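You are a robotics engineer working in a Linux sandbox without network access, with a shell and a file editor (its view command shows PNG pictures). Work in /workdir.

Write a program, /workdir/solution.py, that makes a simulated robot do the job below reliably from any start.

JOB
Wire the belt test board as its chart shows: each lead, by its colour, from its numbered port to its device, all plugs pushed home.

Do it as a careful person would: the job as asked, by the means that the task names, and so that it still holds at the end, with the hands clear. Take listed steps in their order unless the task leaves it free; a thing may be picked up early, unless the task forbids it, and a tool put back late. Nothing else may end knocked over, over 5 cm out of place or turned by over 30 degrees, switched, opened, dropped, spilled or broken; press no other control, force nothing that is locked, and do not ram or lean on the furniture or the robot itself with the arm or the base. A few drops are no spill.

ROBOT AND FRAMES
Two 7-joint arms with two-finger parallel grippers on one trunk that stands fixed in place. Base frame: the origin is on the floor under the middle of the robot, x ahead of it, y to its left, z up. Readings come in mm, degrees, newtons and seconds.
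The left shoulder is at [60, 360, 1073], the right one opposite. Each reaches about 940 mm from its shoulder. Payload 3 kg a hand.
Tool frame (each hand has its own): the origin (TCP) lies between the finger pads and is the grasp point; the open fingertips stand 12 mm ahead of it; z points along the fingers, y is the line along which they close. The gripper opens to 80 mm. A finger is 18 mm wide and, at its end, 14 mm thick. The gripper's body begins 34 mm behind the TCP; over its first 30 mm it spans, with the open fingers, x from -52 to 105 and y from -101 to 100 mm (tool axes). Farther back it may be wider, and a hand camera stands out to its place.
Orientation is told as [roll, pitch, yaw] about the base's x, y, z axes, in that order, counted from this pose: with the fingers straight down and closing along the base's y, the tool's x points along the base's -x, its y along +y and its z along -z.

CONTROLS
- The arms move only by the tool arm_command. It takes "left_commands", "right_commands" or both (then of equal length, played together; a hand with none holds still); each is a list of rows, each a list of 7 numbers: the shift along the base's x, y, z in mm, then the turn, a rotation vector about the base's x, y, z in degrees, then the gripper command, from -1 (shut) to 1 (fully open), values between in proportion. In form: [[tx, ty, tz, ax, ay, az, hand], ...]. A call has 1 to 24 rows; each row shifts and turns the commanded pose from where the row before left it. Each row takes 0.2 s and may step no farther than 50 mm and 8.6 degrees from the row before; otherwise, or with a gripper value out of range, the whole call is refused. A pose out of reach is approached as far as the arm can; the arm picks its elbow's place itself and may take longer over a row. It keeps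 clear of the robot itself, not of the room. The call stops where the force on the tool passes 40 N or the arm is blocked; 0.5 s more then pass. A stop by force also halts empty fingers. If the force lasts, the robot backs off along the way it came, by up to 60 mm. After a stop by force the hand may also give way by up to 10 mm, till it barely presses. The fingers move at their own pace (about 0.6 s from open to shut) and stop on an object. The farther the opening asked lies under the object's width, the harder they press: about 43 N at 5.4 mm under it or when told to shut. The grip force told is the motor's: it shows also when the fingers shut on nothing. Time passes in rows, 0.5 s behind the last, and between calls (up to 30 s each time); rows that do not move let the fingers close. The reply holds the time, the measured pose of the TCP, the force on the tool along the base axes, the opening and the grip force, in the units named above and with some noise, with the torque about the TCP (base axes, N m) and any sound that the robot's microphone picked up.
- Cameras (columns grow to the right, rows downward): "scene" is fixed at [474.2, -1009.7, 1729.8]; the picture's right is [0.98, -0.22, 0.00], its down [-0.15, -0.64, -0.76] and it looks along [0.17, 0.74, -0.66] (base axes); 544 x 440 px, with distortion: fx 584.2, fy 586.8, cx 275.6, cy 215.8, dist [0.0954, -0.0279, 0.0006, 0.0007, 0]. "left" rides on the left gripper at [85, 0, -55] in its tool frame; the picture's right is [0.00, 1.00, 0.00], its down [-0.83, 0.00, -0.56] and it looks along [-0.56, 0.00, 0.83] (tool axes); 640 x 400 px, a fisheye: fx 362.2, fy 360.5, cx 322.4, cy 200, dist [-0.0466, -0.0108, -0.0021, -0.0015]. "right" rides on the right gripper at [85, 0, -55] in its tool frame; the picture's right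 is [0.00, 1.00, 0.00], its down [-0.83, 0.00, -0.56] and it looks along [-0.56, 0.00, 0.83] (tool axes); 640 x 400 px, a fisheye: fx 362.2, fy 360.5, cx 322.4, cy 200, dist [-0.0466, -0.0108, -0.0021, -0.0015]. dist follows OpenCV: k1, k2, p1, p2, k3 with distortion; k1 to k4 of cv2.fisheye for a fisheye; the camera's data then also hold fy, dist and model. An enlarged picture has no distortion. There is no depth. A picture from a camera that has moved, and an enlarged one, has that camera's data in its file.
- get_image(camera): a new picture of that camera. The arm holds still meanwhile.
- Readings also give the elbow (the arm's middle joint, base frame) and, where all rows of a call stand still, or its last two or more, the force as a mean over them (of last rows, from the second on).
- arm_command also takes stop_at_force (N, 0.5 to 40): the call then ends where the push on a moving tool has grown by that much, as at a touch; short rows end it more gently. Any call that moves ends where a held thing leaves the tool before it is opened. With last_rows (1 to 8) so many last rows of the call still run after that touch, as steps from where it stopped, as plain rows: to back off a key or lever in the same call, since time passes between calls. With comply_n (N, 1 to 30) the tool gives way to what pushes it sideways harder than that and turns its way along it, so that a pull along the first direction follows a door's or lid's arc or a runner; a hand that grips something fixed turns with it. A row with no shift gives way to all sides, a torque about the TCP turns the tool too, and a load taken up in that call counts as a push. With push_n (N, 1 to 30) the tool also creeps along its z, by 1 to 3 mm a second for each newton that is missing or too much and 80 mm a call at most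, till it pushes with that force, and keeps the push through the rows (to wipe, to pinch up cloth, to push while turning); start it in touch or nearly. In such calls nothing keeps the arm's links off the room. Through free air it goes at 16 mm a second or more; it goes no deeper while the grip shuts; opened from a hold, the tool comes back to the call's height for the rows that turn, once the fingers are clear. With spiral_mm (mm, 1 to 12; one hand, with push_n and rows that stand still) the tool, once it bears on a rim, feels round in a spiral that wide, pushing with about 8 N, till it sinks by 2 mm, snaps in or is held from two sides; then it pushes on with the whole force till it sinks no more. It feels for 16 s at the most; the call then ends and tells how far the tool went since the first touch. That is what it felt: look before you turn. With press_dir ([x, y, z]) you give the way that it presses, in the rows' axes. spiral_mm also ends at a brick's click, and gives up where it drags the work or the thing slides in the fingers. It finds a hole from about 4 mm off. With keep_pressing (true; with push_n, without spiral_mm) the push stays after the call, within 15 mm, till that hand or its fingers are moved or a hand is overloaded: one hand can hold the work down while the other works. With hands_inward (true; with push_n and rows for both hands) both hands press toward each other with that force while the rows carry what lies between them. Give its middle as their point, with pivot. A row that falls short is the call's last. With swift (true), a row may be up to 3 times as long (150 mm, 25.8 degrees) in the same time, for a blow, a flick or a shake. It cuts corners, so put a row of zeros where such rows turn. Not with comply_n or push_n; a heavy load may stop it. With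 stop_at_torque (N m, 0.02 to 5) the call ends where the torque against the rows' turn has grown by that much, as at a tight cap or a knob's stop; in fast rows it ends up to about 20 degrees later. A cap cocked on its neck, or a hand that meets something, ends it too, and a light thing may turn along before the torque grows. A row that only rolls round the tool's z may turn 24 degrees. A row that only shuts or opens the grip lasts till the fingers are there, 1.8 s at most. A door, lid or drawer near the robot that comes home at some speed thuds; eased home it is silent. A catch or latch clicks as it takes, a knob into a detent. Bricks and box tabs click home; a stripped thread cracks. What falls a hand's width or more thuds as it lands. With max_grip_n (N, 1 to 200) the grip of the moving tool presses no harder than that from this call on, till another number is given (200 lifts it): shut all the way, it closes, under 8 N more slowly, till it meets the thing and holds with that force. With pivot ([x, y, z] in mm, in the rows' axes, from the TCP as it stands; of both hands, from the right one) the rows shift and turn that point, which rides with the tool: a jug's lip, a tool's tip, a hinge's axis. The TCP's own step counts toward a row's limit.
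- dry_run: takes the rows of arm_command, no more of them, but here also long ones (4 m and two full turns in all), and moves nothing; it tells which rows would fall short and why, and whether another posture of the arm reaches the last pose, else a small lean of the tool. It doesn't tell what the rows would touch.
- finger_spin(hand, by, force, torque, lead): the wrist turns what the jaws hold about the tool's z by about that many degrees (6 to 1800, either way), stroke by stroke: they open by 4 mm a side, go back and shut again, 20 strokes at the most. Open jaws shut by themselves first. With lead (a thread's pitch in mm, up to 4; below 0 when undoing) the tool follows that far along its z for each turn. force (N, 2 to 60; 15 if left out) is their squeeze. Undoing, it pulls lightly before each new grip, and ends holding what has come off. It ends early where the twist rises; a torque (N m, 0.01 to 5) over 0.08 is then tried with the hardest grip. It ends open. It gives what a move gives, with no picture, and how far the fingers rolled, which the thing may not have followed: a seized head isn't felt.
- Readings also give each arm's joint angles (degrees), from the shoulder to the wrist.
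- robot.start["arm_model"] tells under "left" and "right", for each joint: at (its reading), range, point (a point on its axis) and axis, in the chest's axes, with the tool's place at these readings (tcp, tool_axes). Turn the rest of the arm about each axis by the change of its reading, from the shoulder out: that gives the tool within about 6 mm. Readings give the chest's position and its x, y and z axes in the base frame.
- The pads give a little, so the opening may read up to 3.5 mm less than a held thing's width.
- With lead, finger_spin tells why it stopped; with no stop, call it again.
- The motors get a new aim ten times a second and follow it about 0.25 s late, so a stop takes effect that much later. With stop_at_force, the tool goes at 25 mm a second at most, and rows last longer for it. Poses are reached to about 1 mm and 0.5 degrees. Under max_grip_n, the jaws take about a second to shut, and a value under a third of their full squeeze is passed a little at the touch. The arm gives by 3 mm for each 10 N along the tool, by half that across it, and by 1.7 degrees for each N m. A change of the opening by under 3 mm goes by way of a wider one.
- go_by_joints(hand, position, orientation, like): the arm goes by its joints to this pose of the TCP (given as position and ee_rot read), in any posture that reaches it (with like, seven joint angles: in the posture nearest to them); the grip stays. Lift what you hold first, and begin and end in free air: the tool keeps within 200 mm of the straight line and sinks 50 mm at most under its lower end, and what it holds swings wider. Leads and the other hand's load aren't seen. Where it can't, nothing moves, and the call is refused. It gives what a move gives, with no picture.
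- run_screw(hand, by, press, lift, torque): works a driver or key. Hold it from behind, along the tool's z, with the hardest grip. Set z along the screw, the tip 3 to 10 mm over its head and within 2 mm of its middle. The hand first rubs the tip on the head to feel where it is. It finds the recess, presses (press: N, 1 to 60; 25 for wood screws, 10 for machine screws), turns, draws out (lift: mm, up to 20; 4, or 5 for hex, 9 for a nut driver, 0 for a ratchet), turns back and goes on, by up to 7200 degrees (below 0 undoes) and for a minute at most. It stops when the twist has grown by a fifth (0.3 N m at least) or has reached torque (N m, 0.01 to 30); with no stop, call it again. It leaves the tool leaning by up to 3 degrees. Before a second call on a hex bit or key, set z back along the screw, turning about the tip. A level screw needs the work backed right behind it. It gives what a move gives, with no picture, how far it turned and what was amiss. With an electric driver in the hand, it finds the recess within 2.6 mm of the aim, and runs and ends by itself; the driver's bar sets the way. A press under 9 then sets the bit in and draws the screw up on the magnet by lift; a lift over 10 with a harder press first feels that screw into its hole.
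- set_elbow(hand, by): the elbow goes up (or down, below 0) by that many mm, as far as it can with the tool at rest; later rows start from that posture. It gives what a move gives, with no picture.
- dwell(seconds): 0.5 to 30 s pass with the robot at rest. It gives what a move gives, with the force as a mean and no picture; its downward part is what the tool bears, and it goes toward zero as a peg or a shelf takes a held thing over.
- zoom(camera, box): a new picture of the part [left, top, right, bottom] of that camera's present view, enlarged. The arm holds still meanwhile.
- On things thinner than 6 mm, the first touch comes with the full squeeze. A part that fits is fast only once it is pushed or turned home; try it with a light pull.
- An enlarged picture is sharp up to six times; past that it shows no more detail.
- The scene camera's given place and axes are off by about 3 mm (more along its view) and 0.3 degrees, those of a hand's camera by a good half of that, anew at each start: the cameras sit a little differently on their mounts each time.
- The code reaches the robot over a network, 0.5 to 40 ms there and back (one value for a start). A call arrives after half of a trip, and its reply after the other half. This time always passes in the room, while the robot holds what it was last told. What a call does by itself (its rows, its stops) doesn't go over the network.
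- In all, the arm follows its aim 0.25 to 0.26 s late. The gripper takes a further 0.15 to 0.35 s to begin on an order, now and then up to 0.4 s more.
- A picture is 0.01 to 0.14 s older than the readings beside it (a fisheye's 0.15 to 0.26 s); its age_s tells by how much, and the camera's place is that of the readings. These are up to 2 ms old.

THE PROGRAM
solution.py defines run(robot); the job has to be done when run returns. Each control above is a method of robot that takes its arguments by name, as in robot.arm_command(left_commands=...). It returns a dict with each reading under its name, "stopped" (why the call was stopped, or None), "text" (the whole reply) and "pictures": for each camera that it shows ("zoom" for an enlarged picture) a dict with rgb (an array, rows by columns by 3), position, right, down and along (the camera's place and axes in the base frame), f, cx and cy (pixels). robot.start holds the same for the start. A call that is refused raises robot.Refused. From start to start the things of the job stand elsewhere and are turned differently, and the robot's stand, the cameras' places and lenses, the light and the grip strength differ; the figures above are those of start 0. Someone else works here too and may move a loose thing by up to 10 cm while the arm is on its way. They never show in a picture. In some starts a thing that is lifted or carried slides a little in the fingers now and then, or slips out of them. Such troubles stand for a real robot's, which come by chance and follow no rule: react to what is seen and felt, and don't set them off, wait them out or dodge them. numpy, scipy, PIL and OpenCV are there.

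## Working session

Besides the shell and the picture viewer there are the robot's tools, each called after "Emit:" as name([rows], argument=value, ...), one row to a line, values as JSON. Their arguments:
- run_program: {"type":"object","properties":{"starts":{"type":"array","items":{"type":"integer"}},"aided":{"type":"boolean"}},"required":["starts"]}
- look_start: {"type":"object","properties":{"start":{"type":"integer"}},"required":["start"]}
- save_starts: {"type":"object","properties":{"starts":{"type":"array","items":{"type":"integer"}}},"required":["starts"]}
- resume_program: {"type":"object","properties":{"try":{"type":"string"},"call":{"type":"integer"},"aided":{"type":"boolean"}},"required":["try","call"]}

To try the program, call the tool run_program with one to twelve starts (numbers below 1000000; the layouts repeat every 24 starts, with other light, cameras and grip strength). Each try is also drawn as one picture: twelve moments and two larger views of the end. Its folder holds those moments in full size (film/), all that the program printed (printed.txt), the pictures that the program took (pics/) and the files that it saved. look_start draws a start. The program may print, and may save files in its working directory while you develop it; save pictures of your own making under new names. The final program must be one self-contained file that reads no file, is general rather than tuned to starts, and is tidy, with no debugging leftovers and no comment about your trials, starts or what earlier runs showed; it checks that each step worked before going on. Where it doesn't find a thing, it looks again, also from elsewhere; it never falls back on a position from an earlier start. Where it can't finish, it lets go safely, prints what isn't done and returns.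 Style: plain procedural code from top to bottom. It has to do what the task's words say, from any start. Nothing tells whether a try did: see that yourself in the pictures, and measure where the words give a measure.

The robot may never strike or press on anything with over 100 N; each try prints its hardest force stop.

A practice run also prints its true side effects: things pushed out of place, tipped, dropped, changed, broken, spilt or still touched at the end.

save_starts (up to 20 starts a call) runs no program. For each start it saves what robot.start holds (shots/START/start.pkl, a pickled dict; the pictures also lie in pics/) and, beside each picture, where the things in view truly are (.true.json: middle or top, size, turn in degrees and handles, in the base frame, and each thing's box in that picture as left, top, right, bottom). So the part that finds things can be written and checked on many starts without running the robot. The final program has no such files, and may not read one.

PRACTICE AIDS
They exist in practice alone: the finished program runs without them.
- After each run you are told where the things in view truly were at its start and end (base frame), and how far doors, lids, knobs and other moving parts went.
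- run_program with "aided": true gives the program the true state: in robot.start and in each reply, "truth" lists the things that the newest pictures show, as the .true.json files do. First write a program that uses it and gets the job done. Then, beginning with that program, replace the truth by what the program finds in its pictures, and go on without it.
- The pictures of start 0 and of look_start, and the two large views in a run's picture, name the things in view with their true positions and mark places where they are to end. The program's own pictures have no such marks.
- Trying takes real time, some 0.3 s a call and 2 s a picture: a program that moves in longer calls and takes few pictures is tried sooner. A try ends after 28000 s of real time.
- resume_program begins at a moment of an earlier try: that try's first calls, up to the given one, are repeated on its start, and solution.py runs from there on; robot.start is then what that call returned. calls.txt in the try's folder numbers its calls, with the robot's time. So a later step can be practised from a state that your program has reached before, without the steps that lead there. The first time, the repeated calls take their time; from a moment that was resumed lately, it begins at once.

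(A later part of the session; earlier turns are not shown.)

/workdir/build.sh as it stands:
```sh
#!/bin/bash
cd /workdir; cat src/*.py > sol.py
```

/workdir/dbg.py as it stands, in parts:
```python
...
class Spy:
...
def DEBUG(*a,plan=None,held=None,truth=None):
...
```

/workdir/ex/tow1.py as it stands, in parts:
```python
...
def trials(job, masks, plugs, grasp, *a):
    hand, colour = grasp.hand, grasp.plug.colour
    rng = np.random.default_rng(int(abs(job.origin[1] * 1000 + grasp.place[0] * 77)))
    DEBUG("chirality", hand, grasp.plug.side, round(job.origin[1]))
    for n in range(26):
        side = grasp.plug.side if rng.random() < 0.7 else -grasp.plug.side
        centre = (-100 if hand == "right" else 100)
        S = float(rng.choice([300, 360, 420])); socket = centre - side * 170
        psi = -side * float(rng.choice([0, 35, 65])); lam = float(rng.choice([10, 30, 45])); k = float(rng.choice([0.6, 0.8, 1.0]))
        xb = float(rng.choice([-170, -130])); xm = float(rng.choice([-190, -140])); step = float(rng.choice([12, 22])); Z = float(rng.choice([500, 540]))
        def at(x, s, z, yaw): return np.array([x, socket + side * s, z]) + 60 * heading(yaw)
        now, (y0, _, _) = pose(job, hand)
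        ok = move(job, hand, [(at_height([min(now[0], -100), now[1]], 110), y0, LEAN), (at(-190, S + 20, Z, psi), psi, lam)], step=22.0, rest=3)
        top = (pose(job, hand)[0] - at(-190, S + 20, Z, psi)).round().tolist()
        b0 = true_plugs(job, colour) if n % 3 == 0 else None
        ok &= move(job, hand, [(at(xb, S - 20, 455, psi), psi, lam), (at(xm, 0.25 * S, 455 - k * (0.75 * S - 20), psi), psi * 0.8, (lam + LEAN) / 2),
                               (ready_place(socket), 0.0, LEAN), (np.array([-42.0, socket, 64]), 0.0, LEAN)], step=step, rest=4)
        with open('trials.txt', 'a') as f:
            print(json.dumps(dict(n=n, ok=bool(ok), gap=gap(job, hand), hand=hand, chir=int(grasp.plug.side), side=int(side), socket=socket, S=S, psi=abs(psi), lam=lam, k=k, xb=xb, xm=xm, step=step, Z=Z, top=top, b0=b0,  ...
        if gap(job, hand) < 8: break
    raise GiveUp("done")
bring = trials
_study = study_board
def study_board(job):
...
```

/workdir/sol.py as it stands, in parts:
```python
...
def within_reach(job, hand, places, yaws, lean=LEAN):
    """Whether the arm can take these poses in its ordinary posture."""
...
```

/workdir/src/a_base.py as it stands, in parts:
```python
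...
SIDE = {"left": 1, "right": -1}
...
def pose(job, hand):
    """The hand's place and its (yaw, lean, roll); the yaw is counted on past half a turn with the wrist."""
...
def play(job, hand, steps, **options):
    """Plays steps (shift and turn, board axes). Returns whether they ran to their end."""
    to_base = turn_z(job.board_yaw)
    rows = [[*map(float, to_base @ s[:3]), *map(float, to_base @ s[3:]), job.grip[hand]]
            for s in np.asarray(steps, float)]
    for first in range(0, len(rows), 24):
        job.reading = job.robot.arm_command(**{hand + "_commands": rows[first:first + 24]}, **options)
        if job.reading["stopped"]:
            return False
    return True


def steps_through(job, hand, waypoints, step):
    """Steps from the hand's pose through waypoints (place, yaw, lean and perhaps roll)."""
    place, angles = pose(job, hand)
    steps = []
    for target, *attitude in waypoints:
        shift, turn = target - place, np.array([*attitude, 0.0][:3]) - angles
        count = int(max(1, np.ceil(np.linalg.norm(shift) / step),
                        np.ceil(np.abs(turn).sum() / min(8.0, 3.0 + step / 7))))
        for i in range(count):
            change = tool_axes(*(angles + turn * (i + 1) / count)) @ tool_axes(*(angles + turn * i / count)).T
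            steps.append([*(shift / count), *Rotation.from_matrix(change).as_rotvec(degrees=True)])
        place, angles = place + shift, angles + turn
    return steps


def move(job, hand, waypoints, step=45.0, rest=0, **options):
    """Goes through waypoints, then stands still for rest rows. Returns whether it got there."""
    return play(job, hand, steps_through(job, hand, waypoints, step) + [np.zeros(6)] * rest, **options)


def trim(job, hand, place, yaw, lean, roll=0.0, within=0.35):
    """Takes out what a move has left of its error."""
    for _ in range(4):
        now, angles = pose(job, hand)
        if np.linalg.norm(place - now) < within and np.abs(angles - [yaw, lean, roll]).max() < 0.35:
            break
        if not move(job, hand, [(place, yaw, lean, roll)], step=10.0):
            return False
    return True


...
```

Emit:
run_program(starts=[0,1,2,4,5,7,10,12,13,18], aided=true)

```text
start 0: the program crashed; ended at 81 s after 50 calls; force stops 0; side effects: none; picture: runs/019_start0/film.png
truly, at the start (base frame, mm): yellow lead middle [710.0, 349.0, 743.0]; yellow plug middle [683.0, 208.0, 747.0], turned -1.0 degrees; yellow plug middle [731.0, 207.0, 747.0], turned 178.0 degrees; green lead middle [543.0, -318.0, 741.0]; green plug middle [573.0, -178.0, 747.0], turned -23.0 degrees; green plug middle [617.0, -196.0, 747.0], turned -23.0 degrees; orange lead middle [641.0, 374.0, 743.0]; orange plug middle [586.0, 242.0, 747.0], turned -12.0 degrees; orange plug middle [632.0, 231.0, 747.0], turned 167.0 degrees; blue lead middle [641.0, -333.0, 743.0]; blue plug middle [683.0, -196.0, 747.0], turned 153.0 degrees; blue plug middle [725.0, -217.0, 747.0], turned 152.0 degrees; purple lead middle [561.0, 84.0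, 743.0]; purple plug middle [605.0, -53.0, 747.0], turned -152.0 degrees; purple plug middle [647.0, -30.0, 747.0], turned -152.0 degrees
truly, at the end (base frame, mm): yellow lead middle [710.0, 349.0, 743.0]; yellow plug middle [683.0, 208.0, 747.0], turned -1.0 degrees; yellow plug middle [731.0, 207.0, 747.0], turned 178.0 degrees; green lead middle [543.0, -318.0, 741.0]; green plug middle [573.0, -178.0, 747.0], turned -23.0 degrees; green plug middle [617.0, -196.0, 747.0], turned -23.0 degrees; orange lead middle [641.0, 374.0, 743.0]; orange plug middle [586.0, 242.0, 747.0], turned -12.0 degrees; orange plug middle [632.0, 231.0, 747.0], turned 167.0 degrees; blue lead middle [641.0, -333.0, 743.0]; blue plug middle [683.0, -196.0, 747.0], turned 153.0 degrees; blue plug middle [725.0, -217.0, 747.0], turned 152.0 degrees; purple lead middle [561.0, 84.0, 743.0]; purple plug middle [605.0, -53.0, 747.0], turned -152.0 degrees; purple plug middle [647.0, -30.0, 747.0], turned -152.0 degrees
Traceback (most recent call last):
  File "solution.py", line 1377, in run
    wire(job)
    ~~~~^^^^^
  File "solution.py", line 1356, in wire
    DEBUG("plan", plan=(job, masks, plugs, grasp))
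    ~~~~~^^^^^^^^^^^^^^^^^^^^^^^^^^^^^^^^^^^^^^^^^
  File "/workdir/dbg.py", line 61, in DEBUG
    a+=[N[0],'t=%.0f'%job.reading['t'],'real %.0f'%(time.time()-T0),'n%d'%getattr(job.robot,'n',0),t]
                                                                    ~~~~~^~~~~~~~~~~~~~~~~~~~~~~~~
TypeError: %d format: a real number is required, not function

start 1: the program crashed; ended at 80 s after 50 calls; force stops 0; side effects: none; picture: runs/019_start1/film.png
truly, at the start (base frame, mm): yellow lead middle [626.0, 355.0, 743.0]; yellow plug middle [687.0, 225.0, 747.0], turned 35.0 degrees; yellow plug middle [726.0, 252.0, 747.0], turned -146.0 degrees; green lead middle [571.0, -326.0, 743.0]; green plug middle [559.0, -183.0, 747.0], turned 19.0 degrees; green plug middle [607.0, -187.0, 747.0], turned -4.0 degrees; orange lead middle [704.0, 236.0, 745.0]; orange plug middle [678.0, 97.0, 747.0], turned 0.0 degrees; orange plug middle [726.0, 96.0, 747.0], turned 180.0 degrees; blue lead middle [746.0, -360.0, 743.0]; blue plug middle [679.0, -243.0, 747.0], turned -146.0 degrees; blue plug middle [719.0, -217.0, 747.0], turned -149.0 degrees; purple lead middle [656.0, 87.0, 743.0]; purple plug middle [641.0, -44.0, 747.0], turned -14.0 degrees; purple plug middle [687.0, -56.0, 747.0], turned 165.0 degrees
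truly, at the end (base frame, mm): yellow lead middle [626.0, 355.0, 743.0]; yellow plug middle [687.0, 225.0, 747.0], turned 35.0 degrees; yellow plug middle [726.0, 252.0, 747.0], turned -146.0 degrees; green lead middle [571.0, -326.0, 743.0]; green plug middle [559.0, -183.0, 747.0], turned 19.0 degrees; green plug middle [607.0, -187.0, 747.0], turned -4.0 degrees; orange lead middle [704.0, 236.0, 745.0]; orange plug middle [678.0, 97.0, 747.0], turned 0.0 degrees; orange plug middle [726.0, 96.0, 747.0], turned 180.0 degrees; blue lead middle [746.0, -360.0, 743.0]; blue plug middle [679.0, -243.0, 747.0], turned -146.0 degrees; blue plug middle [719.0, -217.0, 747.0], turned -149.0 degrees; purple lead middle [656.0, 87.0, 743.0]; purple plug middle [641.0, -44.0, 747.0], turned -14.0 degrees; purple plug middle [687.0, -56.0, 747.0], turned 165.0 degrees
Traceback (most recent call last):
  File "solution.py", line 1377, in run
    wire(job)
    ~~~~^^^^^
  File "solution.py", line 1356, in wire
    DEBUG("plan", plan=(job, masks, plugs, grasp))
    ~~~~~^^^^^^^^^^^^^^^^^^^^^^^^^^^^^^^^^^^^^^^^^
  File "/workdir/dbg.py", line 61, in DEBUG
    a+=[N[0],'t=%.0f'%job.reading['t'],'real %.0f'%(time.time()-T0),'n%d'%getattr(job.robot,'n',0),t]
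                                                                    ~~~~~^~~~~~~~~~~~~~~~~~~~~~~~~
TypeError: %d format: a real number is required, not function

start 2: the program crashed; ended at 84 s after 50 calls; force stops 0; side effects: none; picture: runs/019_start2/film.png
truly, at the start (base frame, mm): yellow lead middle [749.0, 258.0, 743.0]; yellow plug middle [698.0, 130.0, 747.0], turned -22.0 degrees; yellow plug middle [742.0, 112.0, 747.0], turned 157.0 degrees; green lead middle [585.0, -398.0, 743.0]; green plug middle [583.0, -254.0, 747.0], turned 0.0 degrees; green plug middle [630.0, -261.0, 747.0], turned -8.0 degrees; orange lead middle [634.0, 294.0, 743.0]; orange plug middle [609.0, 153.0, 747.0], turned 1.0 degrees; orange plug middle [657.0, 153.0, 747.0], turned 0.0 degrees; blue lead middle [663.0, -391.0, 743.0]; blue plug middle [676.0, -249.0, 747.0], turned 165.0 degrees; blue plug middle [722.0, -261.0, 747.0], turned 164.0 degrees; purple lead middle [629.0, 48.0, 743.0]; purple plug middle [585.0, -83.0, 747.0], turned 0.0 degrees; purple plug middle [632.0, -83.0, 747.0], turned 179.0 degrees
truly, at the end (base frame, mm): yellow lead middle [749.0, 258.0, 743.0]; yellow plug middle [698.0, 130.0, 747.0], turned -22.0 degrees; yellow plug middle [742.0, 112.0, 747.0], turned 157.0 degrees; green lead middle [585.0, -398.0, 743.0]; green plug middle [583.0, -254.0, 747.0], turned 0.0 degrees; green plug middle [630.0, -261.0, 747.0], turned -8.0 degrees; orange lead middle [634.0, 294.0, 743.0]; orange plug middle [609.0, 153.0, 747.0], turned 1.0 degrees; orange plug middle [657.0, 153.0, 747.0], turned 0.0 degrees; blue lead middle [663.0, -391.0, 743.0]; blue plug middle [676.0, -249.0, 747.0], turned 165.0 degrees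; blue plug middle [722.0, -261.0, 747.0], turned 164.0 degrees; purple lead middle [629.0, 48.0, 743.0]; purple plug middle [585.0, -83.0, 747.0], turned 0.0 degrees; purple plug middle [632.0, -83.0, 747.0], turned 179.0 degrees
Traceback (most recent call last):
  File "solution.py", line 1377, in run
    wire(job)
    ~~~~^^^^^
  File "solution.py", line 1356, in wire
    DEBUG("plan", plan=(job, masks, plugs, grasp))
    ~~~~~^^^^^^^^^^^^^^^^^^^^^^^^^^^^^^^^^^^^^^^^^
  File "/workdir/dbg.py", line 61, in DEBUG
    a+=[N[0],'t=%.0f'%job.reading['t'],'real %.0f'%(time.time()-T0),'n%d'%getattr(job.robot,'n',0),t]
                                                                    ~~~~~^~~~~~~~~~~~~~~~~~~~~~~~~
TypeError: %d format: a real number is required, not function

start 4: the program crashed; ended at 85 s after 50 calls; force stops 0; side effects: none; picture: runs/019_start4/film.png
truly, at the start (base frame, mm): yellow lead middle [751.0, 321.0, 743.0]; yellow plug middle [691.0, 206.0, 747.0], turned -37.0 degrees; yellow plug middle [729.0, 177.0, 747.0], turned 142.0 degrees; green lead middle [633.0, -388.0, 744.0]; green plug middle [576.0, -253.0, 747.0], turned 15.0 degrees; green plug middle [618.0, -248.0, 747.0], turned 15.0 degrees; orange lead middle [620.0, 319.0, 743.0]; orange plug middle [573.0, 184.0, 747.0], turned -9.0 degrees; orange plug middle [620.0, 176.0, 747.0], turned 170.0 degrees; blue lead middle [685.0, -391.0, 744.0]; blue plug middle [673.0, -250.0, 747.0], turned 175.0 degrees; blue plug middle [721.0, -251.0, 747.0], turned 175.0 degrees; purple lead middle [644.0, 82.0, 743.0]; purple plug middle [649.0, -53.0, 747.0], turned 18.0 degrees; purple plug middle [695.0, -39.0, 747.0], turned -163.0 degrees
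truly, at the end (base frame, mm): yellow lead middle [751.0, 321.0, 743.0]; yellow plug middle [691.0, 206.0, 747.0], turned -37.0 degrees; yellow plug middle [729.0, 177.0, 747.0], turned 142.0 degrees; green lead middle [633.0, -388.0, 744.0]; green plug middle [576.0, -253.0, 747.0], turned 15.0 degrees; green plug middle [618.0, -248.0, 747.0], turned 15.0 degrees; orange lead middle [620.0, 319.0, 743.0]; orange plug middle [573.0, 184.0, 747.0], turned -9.0 degrees; orange plug middle [620.0, 176.0, 747.0], turned 170.0 degrees; blue lead middle [685.0, -391.0, 744.0]; blue plug middle [673.0, -250.0, 747.0], turned 175.0 degrees; blue plug middle [721.0, -251.0, 747.0], turned 175.0 degrees; purple lead middle [644.0, 82.0, 743.0]; purple plug middle [649.0, -53.0, 747.0], turned 18.0 degrees; purple plug middle [695.0, -39.0, 747.0], turned -163.0 degrees
Traceback (most recent call last):
  File "solution.py", line 1377, in run
    wire(job)
    ~~~~^^^^^
  File "solution.py", line 1356, in wire
    DEBUG("plan", plan=(job, masks, plugs, grasp))
    ~~~~~^^^^^^^^^^^^^^^^^^^^^^^^^^^^^^^^^^^^^^^^^
  File "/workdir/dbg.py", line 61, in DEBUG
    a+=[N[0],'t=%.0f'%job.reading['t'],'real %.0f'%(time.time()-T0),'n%d'%getattr(job.robot,'n',0),t]
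                                                                    ~~~~~^~~~~~~~~~~~~~~~~~~~~~~~~
TypeError: %d format: a real number is required, not function

start 5: the program crashed; ended at 83 s after 50 calls; force stops 0; side effects: none; picture: runs/019_start5/film.png
truly, at the start (base frame, mm): yellow lead middle [660.0, 402.0, 744.0]; yellow plug middle [674.0, 259.0, 747.0], turned 19.0 degrees; yellow plug middle [723.0, 273.0, 748.0], turned -96.0 degrees; green lead middle [559.0, -317.0, 743.0]; green plug middle [579.0, -175.0, 747.0], turned -18.0 degrees; green plug middle [625.0, -190.0, 747.0], turned -18.0 degrees; orange lead middle [721.0, 319.0, 743.0]; orange plug middle [684.0, 181.0, 747.0], turned 174.0 degrees; orange plug middle [731.0, 176.0, 747.0], turned 174.0 degrees; blue lead middle [700.0, -278.0, 743.0]; blue plug middle [696.0, -135.0, 747.0], turned 172.0 degrees; blue plug middle [743.0, -142.0, 747.0], turned 171.0 degrees; purple lead middle [617.0, 120.0, 743.0]; purple plug middle [635.0, -22.0, 747.0], turned 17.0 degrees; purple plug middle [681.0, -9.0, 747.0], turned -164.0 degrees
truly, at the end (base frame, mm): yellow lead middle [660.0, 402.0, 744.0]; yellow plug middle [674.0, 259.0, 747.0], turned 19.0 degrees; yellow plug middle [723.0, 273.0, 748.0], turned -96.0 degrees; green lead middle [559.0, -317.0, 743.0]; green plug middle [579.0, -175.0, 747.0], turned -18.0 degrees; green plug middle [625.0, -190.0, 747.0], turned -18.0 degrees; orange lead middle [721.0, 319.0, 743.0]; orange plug middle [684.0, 181.0, 747.0], turned 174.0 degrees; orange plug middle [731.0, 176.0, 747.0], turned 174.0 degrees; blue lead middle [700.0, -278.0, 743.0]; blue plug middle [696.0, -135.0, 747.0], turned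 172.0 degrees; blue plug middle [743.0, -142.0, 747.0], turned 171.0 degrees; purple lead middle [617.0, 120.0, 743.0]; purple plug middle [635.0, -22.0, 747.0], turned 17.0 degrees; purple plug middle [681.0, -9.0, 747.0], turned -164.0 degrees
Traceback (most recent call last):
  File "solution.py", line 1377, in run
    wire(job)
    ~~~~^^^^^
  File "solution.py", line 1356, in wire
    DEBUG("plan", plan=(job, masks, plugs, grasp))
    ~~~~~^^^^^^^^^^^^^^^^^^^^^^^^^^^^^^^^^^^^^^^^^
  File "/workdir/dbg.py", line 61, in DEBUG
    a+=[N[0],'t=%.0f'%job.reading['t'],'real %.0f'%(time.time()-T0),'n%d'%getattr(job.robot,'n',0),t]
                                                                    ~~~~~^~~~~~~~~~~~~~~~~~~~~~~~~
TypeError: %d format: a real number is required, not function

start 7: the program crashed; ended at 82 s after 50 calls; force stops 0; side effects: none; picture: runs/019_start7/film.png
truly, at the start (base frame, mm): yellow lead middle [684.0, 291.0, 743.0]; yellow plug middle [692.0, 148.0, 748.0], turned 53.0 degrees; yellow plug middle [738.0, 158.0, 747.0], turned -168.0 degrees; green lead middle [631.0, -405.0, 743.0]; green plug middle [586.0, -282.0, 747.0], turned -3.0 degrees; green plug middle [635.0, -251.0, 747.0], turned 8.0 degrees; orange lead middle [642.0, 183.0, 743.0]; orange plug middle [683.0, 70.0, 747.0], turned 2.0 degrees; orange plug middle [731.0, 72.0, 747.0], turned -178.0 degrees; blue lead middle [663.0, -418.0, 746.0]; blue plug middle [688.0, -278.0, 748.0], turned 166.0 degrees; blue plug middle [731.0, -292.0, 747.0], turned -19.0 degrees; purple lead middle [582.0, -15.0, 743.0]; purple plug middle [614.0, -155.0, 747.0], turned 23.0 degrees; purple plug middle [658.0, -136.0, 747.0], turned -158.0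 degrees
truly, at the end (base frame, mm): yellow lead middle [684.0, 291.0, 743.0]; yellow plug middle [692.0, 148.0, 748.0], turned 53.0 degrees; yellow plug middle [738.0, 158.0, 747.0], turned -168.0 degrees; green lead middle [631.0, -405.0, 743.0]; green plug middle [586.0, -282.0, 747.0], turned -3.0 degrees; green plug middle [635.0, -251.0, 747.0], turned 8.0 degrees; orange lead middle [642.0, 183.0, 743.0]; orange plug middle [683.0, 70.0, 747.0], turned 2.0 degrees; orange plug middle [731.0, 72.0, 747.0], turned -178.0 degrees; blue lead middle [663.0, -418.0, 746.0]; blue plug middle [688.0, -278.0, 748.0], turned 166.0 degrees; blue plug middle [731.0, -292.0, 747.0], turned -19.0 degrees; purple lead middle [582.0, -15.0, 743.0]; purple plug middle [614.0, -155.0, 747.0], turned 23.0 degrees; purple plug middle [658.0, -136.0, 747.0], turned -158.0 degrees
Traceback (most recent call last):
  File "solution.py", line 1377, in run
    wire(job)
    ~~~~^^^^^
  File "solution.py", line 1356, in wire
    DEBUG("plan", plan=(job, masks, plugs, grasp))
    ~~~~~^^^^^^^^^^^^^^^^^^^^^^^^^^^^^^^^^^^^^^^^^
  File "/workdir/dbg.py", line 61, in DEBUG
    a+=[N[0],'t=%.0f'%job.reading['t'],'real %.0f'%(time.time()-T0),'n%d'%getattr(job.robot,'n',0),t]
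                                                                    ~~~~~^~~~~~~~~~~~~~~~~~~~~~~~~
TypeError: %d format: a real number is required, not function

start 10: the program crashed; ended at 83 s after 50 calls; force stops 0; side effects: none; picture: runs/019_start10/film.png
truly, at the start (base frame, mm): yellow lead middle [742.0, 431.0, 743.0]; yellow plug middle [669.0, 309.0, 747.0], turned 156.0 degrees; yellow plug middle [713.0, 290.0, 747.0], turned 157.0 degrees; green lead middle [633.0, -298.0, 743.0]; green plug middle [569.0, -169.0, 747.0], turned 40.0 degrees; green plug middle [615.0, -155.0, 747.0], turned 17.0 degrees; orange lead middle [576.0, 397.0, 743.0]; orange plug middle [563.0, 254.0, 747.0], turned 5.0 degrees; orange plug middle [611.0, 258.0, 747.0], turned -176.0 degrees; blue lead middle [754.0, -310.0, 745.0]; blue plug middle [690.0, -186.0, 747.0], turned -155.0 degrees; blue plug middle [733.0, -166.0, 747.0], turned 25.0 degrees; purple lead middle [656.0, 198.0, 743.0]; purple plug middle [578.0, 86.0, 747.0], turned -11.0 degrees; purple plug middle [624.0, 76.0, 747.0], turned 168.0 degrees
truly, at the end (base frame, mm): yellow lead middle [742.0, 431.0, 743.0]; yellow plug middle [669.0, 309.0, 747.0], turned 156.0 degrees; yellow plug middle [713.0, 290.0, 747.0], turned 157.0 degrees; green lead middle [633.0, -298.0, 743.0]; green plug middle [569.0, -169.0, 747.0], turned 40.0 degrees; green plug middle [615.0, -155.0, 747.0], turned 17.0 degrees; orange lead middle [576.0, 397.0, 743.0]; orange plug middle [563.0, 254.0, 747.0], turned 5.0 degrees; orange plug middle [611.0, 258.0, 747.0], turned -176.0 degrees; blue lead middle [754.0, -310.0, 745.0]; blue plug middle [690.0, -186.0, 747.0], turned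 -155.0 degrees; blue plug middle [733.0, -166.0, 747.0], turned 25.0 degrees; purple lead middle [656.0, 198.0, 743.0]; purple plug middle [578.0, 86.0, 747.0], turned -11.0 degrees; purple plug middle [624.0, 76.0, 747.0], turned 168.0 degrees
Traceback (most recent call last):
  File "solution.py", line 1377, in run
    wire(job)
    ~~~~^^^^^
  File "solution.py", line 1356, in wire
    DEBUG("plan", plan=(job, masks, plugs, grasp))
    ~~~~~^^^^^^^^^^^^^^^^^^^^^^^^^^^^^^^^^^^^^^^^^
  File "/workdir/dbg.py", line 61, in DEBUG
    a+=[N[0],'t=%.0f'%job.reading['t'],'real %.0f'%(time.time()-T0),'n%d'%getattr(job.robot,'n',0),t]
                                                                    ~~~~~^~~~~~~~~~~~~~~~~~~~~~~~~
TypeError: %d format: a real number is required, not function

start 12: the program crashed; ended at 84 s after 50 calls; force stops 0; side effects: none; picture: runs/019_start12/film.png
truly, at the start (base frame, mm): yellow lead middle [759.0, 291.0, 774.0]; yellow plug middle [698.0, 176.0, 747.0], turned 164.0 degrees; yellow plug middle [736.0, 158.0, 747.0], turned 159.0 degrees; green lead middle [564.0, -344.0, 743.0]; green plug middle [577.0, -201.0, 747.0], turned 122.0 degrees; green plug middle [623.0, -214.0, 747.0], turned -14.0 degrees; orange lead middle [665.0, 402.0, 743.0]; orange plug middle [603.0, 273.0, 747.0], turned -15.0 degrees; orange plug middle [649.0, 260.0, 747.0], turned 163.0 degrees; blue lead middle [748.0, -394.0, 743.0]; blue plug middle [686.0, -267.0, 747.0], turned -160.0 degrees; blue plug middle [731.0, -250.0, 747.0], turned -161.0 degrees; purple lead middle [673.0, 90.0, 743.0]; purple plug middle [694.0, -51.0, 747.0], turned 17.0 degrees; purple plug middle [740.0, -37.0, 747.0], turned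 -164.0 degrees
truly, at the end (base frame, mm): yellow lead middle [759.0, 291.0, 774.0]; yellow plug middle [698.0, 176.0, 747.0], turned 164.0 degrees; yellow plug middle [736.0, 158.0, 747.0], turned 159.0 degrees; green lead middle [564.0, -344.0, 743.0]; green plug middle [577.0, -201.0, 747.0], turned 122.0 degrees; green plug middle [623.0, -214.0, 747.0], turned -14.0 degrees; orange lead middle [665.0, 402.0, 743.0]; orange plug middle [603.0, 273.0, 747.0], turned -15.0 degrees; orange plug middle [649.0, 260.0, 747.0], turned 163.0 degrees; blue lead middle [748.0, -394.0, 743.0]; blue plug middle [686.0, -267.0, 747.0], turned -160.0 degrees; blue plug middle [731.0, -250.0, 747.0], turned -161.0 degrees; purple lead middle [673.0, 90.0, 743.0]; purple plug middle [694.0, -51.0, 747.0], turned 17.0 degrees; purple plug middle [740.0, -37.0, 747.0], turned -164.0 degrees
Traceback (most recent call last):
  File "solution.py", line 1377, in run
    wire(job)
    ~~~~^^^^^
  File "solution.py", line 1356, in wire
    DEBUG("plan", plan=(job, masks, plugs, grasp))
    ~~~~~^^^^^^^^^^^^^^^^^^^^^^^^^^^^^^^^^^^^^^^^^
  File "/workdir/dbg.py", line 61, in DEBUG
    a+=[N[0],'t=%.0f'%job.reading['t'],'real %.0f'%(time.time()-T0),'n%d'%getattr(job.robot,'n',0),t]
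                                                                    ~~~~~^~~~~~~~~~~~~~~~~~~~~~~~~
TypeError: %d format: a real number is required, not function

start 13: the program crashed; ended at 83 s after 50 calls; force stops 0; side effects: none; picture: runs/019_start13/film.png
truly, at the start (base frame, mm): yellow lead middle [708.0, 298.0, 743.0]; yellow plug middle [682.0, 157.0, 747.0], turned -1.0 degrees; yellow plug middle [729.0, 156.0, 747.0], turned 179.0 degrees; green lead middle [567.0, -320.0, 743.0]; green plug middle [578.0, -177.0, 747.0], turned -12.0 degrees; green plug middle [624.0, -188.0, 747.0], turned -13.0 degrees; orange lead middle [570.0, 384.0, 743.0]; orange plug middle [592.0, 243.0, 747.0], turned 20.0 degrees; orange plug middle [637.0, 258.0, 747.0], turned -162.0 degrees; blue lead middle [704.0, -365.0, 743.0]; blue plug middle [677.0, -225.0, 747.0], turned -179.0 degrees; blue plug middle [725.0, -223.0, 747.0], turned -180.0 degrees; purple lead middle [675.0, 114.0, 743.0]; purple plug middle [662.0, 0.0, 747.0], turned -29.0 degrees; purple plug middle [704.0, -23.0, 747.0], turned 150.0 degrees
truly, at the end (base frame, mm): yellow lead middle [708.0, 298.0, 743.0]; yellow plug middle [682.0, 157.0, 747.0], turned -1.0 degrees; yellow plug middle [729.0, 156.0, 747.0], turned 179.0 degrees; green lead middle [567.0, -320.0, 743.0]; green plug middle [578.0, -177.0, 747.0], turned -12.0 degrees; green plug middle [624.0, -188.0, 747.0], turned -13.0 degrees; orange lead middle [570.0, 384.0, 743.0]; orange plug middle [592.0, 243.0, 747.0], turned 20.0 degrees; orange plug middle [637.0, 258.0, 747.0], turned -162.0 degrees; blue lead middle [704.0, -365.0, 743.0]; blue plug middle [677.0, -225.0, 747.0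], turned -179.0 degrees; blue plug middle [725.0, -223.0, 747.0], turned -180.0 degrees; purple lead middle [675.0, 114.0, 743.0]; purple plug middle [662.0, 0.0, 747.0], turned -29.0 degrees; purple plug middle [704.0, -23.0, 747.0], turned 150.0 degrees
Traceback (most recent call last):
  File "solution.py", line 1377, in run
    wire(job)
    ~~~~^^^^^
  File "solution.py", line 1356, in wire
    DEBUG("plan", plan=(job, masks, plugs, grasp))
    ~~~~~^^^^^^^^^^^^^^^^^^^^^^^^^^^^^^^^^^^^^^^^^
  File "/workdir/dbg.py", line 61, in DEBUG
    a+=[N[0],'t=%.0f'%job.reading['t'],'real %.0f'%(time.time()-T0),'n%d'%getattr(job.robot,'n',0),t]
                                                                    ~~~~~^~~~~~~~~~~~~~~~~~~~~~~~~
TypeError: %d format: a real number is required, not function

start 18: the program crashed; ended at 83 s after 50 calls; force stops 0; side effects: none; picture: runs/019_start18/film.png
truly, at the start (base frame, mm): yellow lead middle [692.0, 475.0, 743.0]; yellow plug middle [674.0, 333.0, 747.0], turned 3.0 degrees; yellow plug middle [721.0, 335.0, 747.0], turned -178.0 degrees; green lead middle [692.0, -325.0, 744.0]; green plug middle [696.0, -182.0, 747.0], turned 169.0 degrees; green plug middle [743.0, -191.0, 747.0], turned 169.0 degrees; orange lead middle [620.0, 504.0, 743.0]; orange plug middle [582.0, 366.0, 747.0], turned -5.0 degrees; orange plug middle [629.0, 361.0, 747.0], turned 174.0 degrees; blue lead middle [684.0, -221.0, 743.0]; blue plug middle [679.0, -78.0, 747.0], turned 172.0 degrees; blue plug middle [727.0, -84.0, 747.0], turned 171.0 degrees; purple lead middle [676.0, 155.0, 743.0]; purple plug middle [575.0, 53.0, 747.0], turned -35.0 degrees; purple plug middle [614.0, 25.0, 747.0], turned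 144.0 degrees
truly, at the end (base frame, mm): yellow lead middle [692.0, 475.0, 743.0]; yellow plug middle [674.0, 333.0, 747.0], turned 3.0 degrees; yellow plug middle [721.0, 335.0, 747.0], turned -178.0 degrees; green lead middle [692.0, -325.0, 744.0]; green plug middle [696.0, -182.0, 747.0], turned 169.0 degrees; green plug middle [743.0, -191.0, 747.0], turned 169.0 degrees; orange lead middle [620.0, 504.0, 743.0]; orange plug middle [582.0, 366.0, 747.0], turned -5.0 degrees; orange plug middle [629.0, 361.0, 747.0], turned 174.0 degrees; blue lead middle [684.0, -221.0, 743.0]; blue plug middle [679.0, -78.0, 747.0], turned 172.0 degrees; blue plug middle [727.0, -84.0, 747.0], turned 171.0 degrees; purple lead middle [676.0, 155.0, 743.0]; purple plug middle [575.0, 53.0, 747.0], turned -35.0 degrees; purple plug middle [614.0, 25.0, 747.0], turned 144.0 degrees
Traceback (most recent call last):
  File "solution.py", line 1377, in run
    wire(job)
    ~~~~^^^^^
  File "solution.py", line 1356, in wire
    DEBUG("plan", plan=(job, masks, plugs, grasp))
    ~~~~~^^^^^^^^^^^^^^^^^^^^^^^^^^^^^^^^^^^^^^^^^
  File "/workdir/dbg.py", line 61, in DEBUG
    a+=[N[0],'t=%.0f'%job.reading['t'],'real %.0f'%(time.time()-T0),'n%d'%getattr(job.robot,'n',0),t]
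                                                                    ~~~~~^~~~~~~~~~~~~~~~~~~~~~~~~
TypeError: %d format: a real number is required, not function
```

```bash
cd /workdir; cat > exp.sh <<'E'
#!/bin/bash
# exp.sh file.py : solution.py = sol.py + experiment
cd /workdir; ./build.sh; (echo "import sys; sys.path.insert(0,'/workdir')"; cat sol.py; echo; cat $1; cat <<EOF

import dbg
_run0 = run
def run(robot): return _run0(dbg.Spy(robot))
EOF
) > solution.py
E
grep -h reach runs/019_start{0,18}/log.txt | cut -c1-150
python3 - <<'E'
s=open('/workdir/ex/tow1.py').read(); s=s[:s.index('_study = ')].replace('range(26)','range(NT)'); open('/workdir/ex/tow1.py','w').write('NT=4\n'+s)
E
./exp.sh ex/tow1.py
```

```text
reach left 100 10 10 [4.6 1.8 0.6] [  0.2   9.6 -10. ] [28.5, 73.7, 9.9, 34.4, -7.0, 58.8, 34.2]
reach left 145 16 15 [-2.2 -2.  -1.5] [ -0.1  16.1 -14.6] [31.7, 74.2, 9.2, 36.7, -7.6, 47.9, 38.6]
reach left 170 16 15 [-2.  17.7 -1.2] [ -0.1  16.1 -15.1] [32.3, 79.0, 10.6, 28.0, -8.5, 51.7, 38.4]
reach left 145 12 15 [-2.4 -5.3 -0.4] [ -0.   15.4 -15. ] [32.4, 79.7, 10.4, 26.4, -7.9, 53.1, 38.0]
reach right 100 10 10 [-218.2 -356.6  100.5] [-0.1  2.4  2.8] [19.2, 0.1, -7.9, 136.5, 3.5, 40.5, 8.8]
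reach right 145 16 15 [-217.7 -401.7  100.9] [-0.1  2.4  2.8] [19.2, 0.1, -7.9, 136.4, 3.5, 40.5, 8.8]
reach right 170 16 15 [-217.7 -426.7  101. ] [-0.1  2.5  2.8] [19.2, 0.1, -7.9, 136.4, 3.5, 40.5, 8.8]
reach right 145 12 15 [-217.7 -401.7  100.9] [-0.1  2.5  2.8] [19.2, 0.1, -7.9, 136.4, 3.5, 40.5, 8.8]
reach left 100 10 10 [1.8 0.  1.5] [ 0.3  9.8 -9.9] [25.4, 72.0, 17.5, 38.6, -15.4, 57.3, 37.2]
reach left 145 16 15 [-0.4 -0.2  0.2] [ -0.   16.  -14.9] [28.8, 75.1, 16.8, 35.9, -15.9, 48.8, 40.7]
reach left 170 16 15 [-0.4 20.   0.3] [  0.  16. -15.] [30.9, 80.5, 16.4, 25.5, -14.9, 53.4, 39.6]
reach left 145 12 15 [-1.  -2.7  0.2] [ -0.1  15.  -15.1] [31.1, 78.8, 13.4, 28.1, -10.6, 52.8, 38.2]
reach right 100 10 10 [-214.2 -353.9   99.5] [-0.1  2.6  2.7] [24.1, 0.7, -12.5, 135.9, 3.5, 40.4, 9.0]
reach right 145 16 15 [-214.2 -399.2   99.9] [-0.1  2.7  2.7] [24.1, 0.6, -12.6, 135.9, 3.5, 40.3, 8.9]
reach right 170 16 15 [-214.2 -424.2   99.9] [-0.1  2.7  2.7] [24.1, 0.6, -12.6, 135.9, 3.5, 40.3, 8.9]
reach right 145 12 15 [-214.2 -399.2   99.9] [-0.1  2.7  2.7] [24.1, 0.6, -12.6, 135.9, 3.5, 40.3, 8.9]
```

Emit:
run_program(starts=[4], aided=true)

```text
start 4: the program ran to its end; ended at 203 s after 103 calls; force stops 0; side effects: none; picture: runs/020_start4/film.png
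truly, at the start (base frame, mm): yellow lead middle [751.0, 321.0, 743.0]; yellow plug middle [691.0, 206.0, 747.0], turned -37.0 degrees; yellow plug middle [729.0, 177.0, 747.0], turned 142.0 degrees; green lead middle [633.0, -388.0, 744.0]; green plug middle [576.0, -253.0, 747.0], turned 15.0 degrees; green plug middle [618.0, -248.0, 747.0], turned 15.0 degrees; orange lead middle [620.0, 319.0, 743.0]; orange plug middle [573.0, 184.0, 747.0], turned -9.0 degrees; orange plug middle [620.0, 176.0, 747.0], turned 170.0 degrees; blue lead middle [685.0, -391.0, 744.0]; blue plug middle [673.0, -250.0, 747.0], turned 175.0 degrees; blue plug middle [721.0, -251.0, 747.0], turned 175.0 degrees; purple lead middle [644.0, 82.0, 743.0]; purple plug middle [649.0, -53.0, 747.0], turned 18.0 degrees; purple plug middle [695.0, -39.0, 747.0], turned -163.0 degrees
truly, at the end (base frame, mm): yellow lead middle [751.0, 321.0, 743.0]; yellow plug middle [691.0, 206.0, 747.0], turned -37.0 degrees; yellow plug middle [729.0, 177.0, 747.0], turned 142.0 degrees; green lead middle [634.0, -451.0, 745.0]; green plug middle [547.0, -328.0, 748.0], turned 30.0 degrees; green plug middle [625.0, -309.0, 748.0], turned 19.0 degrees; orange lead middle [620.0, 319.0, 743.0]; orange plug middle [573.0, 184.0, 747.0], turned -9.0 degrees; orange plug middle [620.0, 176.0, 748.0], turned 168.0 degrees; blue lead middle [704.0, -566.0, 745.0]; blue plug middle [677.0, -416.0, 748.0], turned -180.0 degrees; blue plug middle [739.0, -435.0, 748.0], turned -172.0 degrees; purple lead middle [524.0, -211.0, 735.0]; purple plug middle [655.0, -269.0, 748.0], turned 90.0 degrees; purple plug middle [632.0, -69.0, 748.0], turned -38.0 degrees
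Stopped: done
Not done: 2 of the orange lead's plugs.
Not done: 2 of the yellow lead's plugs.
Not done: 2 of the green lead's plugs.
Not done: 2 of the blue lead's plugs.
Not done: 2 of the purple lead's plugs.
end 202.7 turns 2
```

```bash
cd /workdir; cat runs/020_start4/trials.txt; tail -3 runs/020_start4/log.txt
```

```text
{"n": 0, "ok": true, "gap": 13.7, "hand": "right", "chir": 1, "side": 1, "socket": -270, "S": 420.0, "psi": 65.0, "lam": 30.0, "k": 0.6, "xb": -170.0, "xm": -190.0, "step": 12.0, "Z": 500.0, "top": [5.0, -32.0, -75.0], "b0": [["lead", [-221.0, 159.0, 230.0]], ["plug", [-157.0, 79.0, 419.0]], ["plug", [-160.0, 126.0, 20.0]]], "end": [["lead", [-189.0, -49.0, 55.0]], ["plug", [-39.0, -51.0, 157.0]], ["plug", [-161.0, 102.0, 8.0]]]}
{"n": 1, "ok": true, "gap": 13.7, "hand": "right", "chir": 1, "side": 1, "socket": -270, "S": 420.0, "psi": 0.0, "lam": 10.0, "k": 1.0, "xb": -130.0, "xm": -140.0, "step": 12.0, "Z": 540.0, "top": [6.0, -52.0, -102.0], "b0": null, "end": [["lead", [-196.0, -74.0, 72.0]], ["plug", [-85.0, -122.0, 200.0]], ["plug", [-145.0, 108.0, 8.0]]]}
{"n": 2, "ok": true, "gap": 13.6, "hand": "right", "chir": 1, "side": -1, "socket": 70, "S": 360.0, "psi": 65.0, "lam": 10.0, "k": 0.8, "xb": -130.0, "xm": -140.0, "step": 12.0, "Z": 540.0, "top": [-1.0, 1.0, -1.0], "b0": null, "end": [["lead", [-112.0, -93.0, 14.0]], ["plug", [-39.0, 71.0, 59.0]], ["plug", [-188.0, -286.0, 7.0]]]}
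{"n": 3, "ok": true, "gap": 13.7, "hand": "right", "chir": 1, "side": 1, "socket": -270, "S": 300.0, "psi": 35.0, "lam": 45.0, "k": 0.8, "xb": -130.0, "xm": -190.0, "step": 12.0, "Z": 540.0, "top": [3.0, -1.0, 2.0], "b0": [["lead", [-185.0, 5.0, 310.0]], ["plug", [-132.0, 11.0, 538.0]], ["plug", [-183.0, -16.0, 61.0]]], "end": [["lead", [-206.0, -226.0, 14.0]], ["plug", [-41.0, -269.0, 55.0]], ["plug", [-151.0, -65.0, 8.0]]]}
shut 13.7 33.9 [-136.5  -49.1   14.8]
chirality right 1 0
end 202.7
```

```bash
cd /workdir; python3 - <<'E'
p='src/a_base.py'; s=open(p).read()
old=s[s.index('def move(job'):s.index('def trim(job')]
new='''def move(job, hand, waypoints, step=45.0, rest=0, **options):
    """Goes through waypoints, then stands still for rest rows. Returns whether it got there."""
    ran = play(job, hand, steps_through(job, hand, waypoints, step) + [np.zeros(6)] * rest, **options)
    return ran and np.linalg.norm(pose(job, hand)[0] - waypoints[-1][0]) < 12


'''
s=s.replace(old,new)
old=s[s.index('    for first in range(0, len(rows), 24):'):s.index('def steps_through')]
new='''    for first in range(0, len(rows), 24):
        aim = job.reading[hand + "_position"] + np.sum(rows[first:first + 24], 0)[:3]
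        job.reading = job.robot.arm_command(**{hand + "_commands": rows[first:first + 24]}, **options)
        if job.reading["stopped"] or np.linalg.norm(job.reading[hand + "_position"] - aim) > 25:
            DEBUG("short", job.reading["text"][:160]) if not job.reading["stopped"] else None
            return False
    return True


'''
s=s.replace(old,new)
open(p,'w').write(s)
p='ex/tow1.py'; s=open(p).read()
s=s.replace('NT=4','NT=30')
s=s.replace('''        now, (y0, _, _) = pose(job, hand)
''','''        while not within_reach(job, hand, at(-190, S + 45, Z + 10, psi), psi, lam) and abs(socket) < 420: socket += 20 * SIDE[hand]
        if abs(socket) >= 420: continue
        now, (y0, _, _) = pose(job, hand)
''')
open(p,'w').write(s)
E
./exp.sh ex/tow1.py
```

```text
(no output)
```

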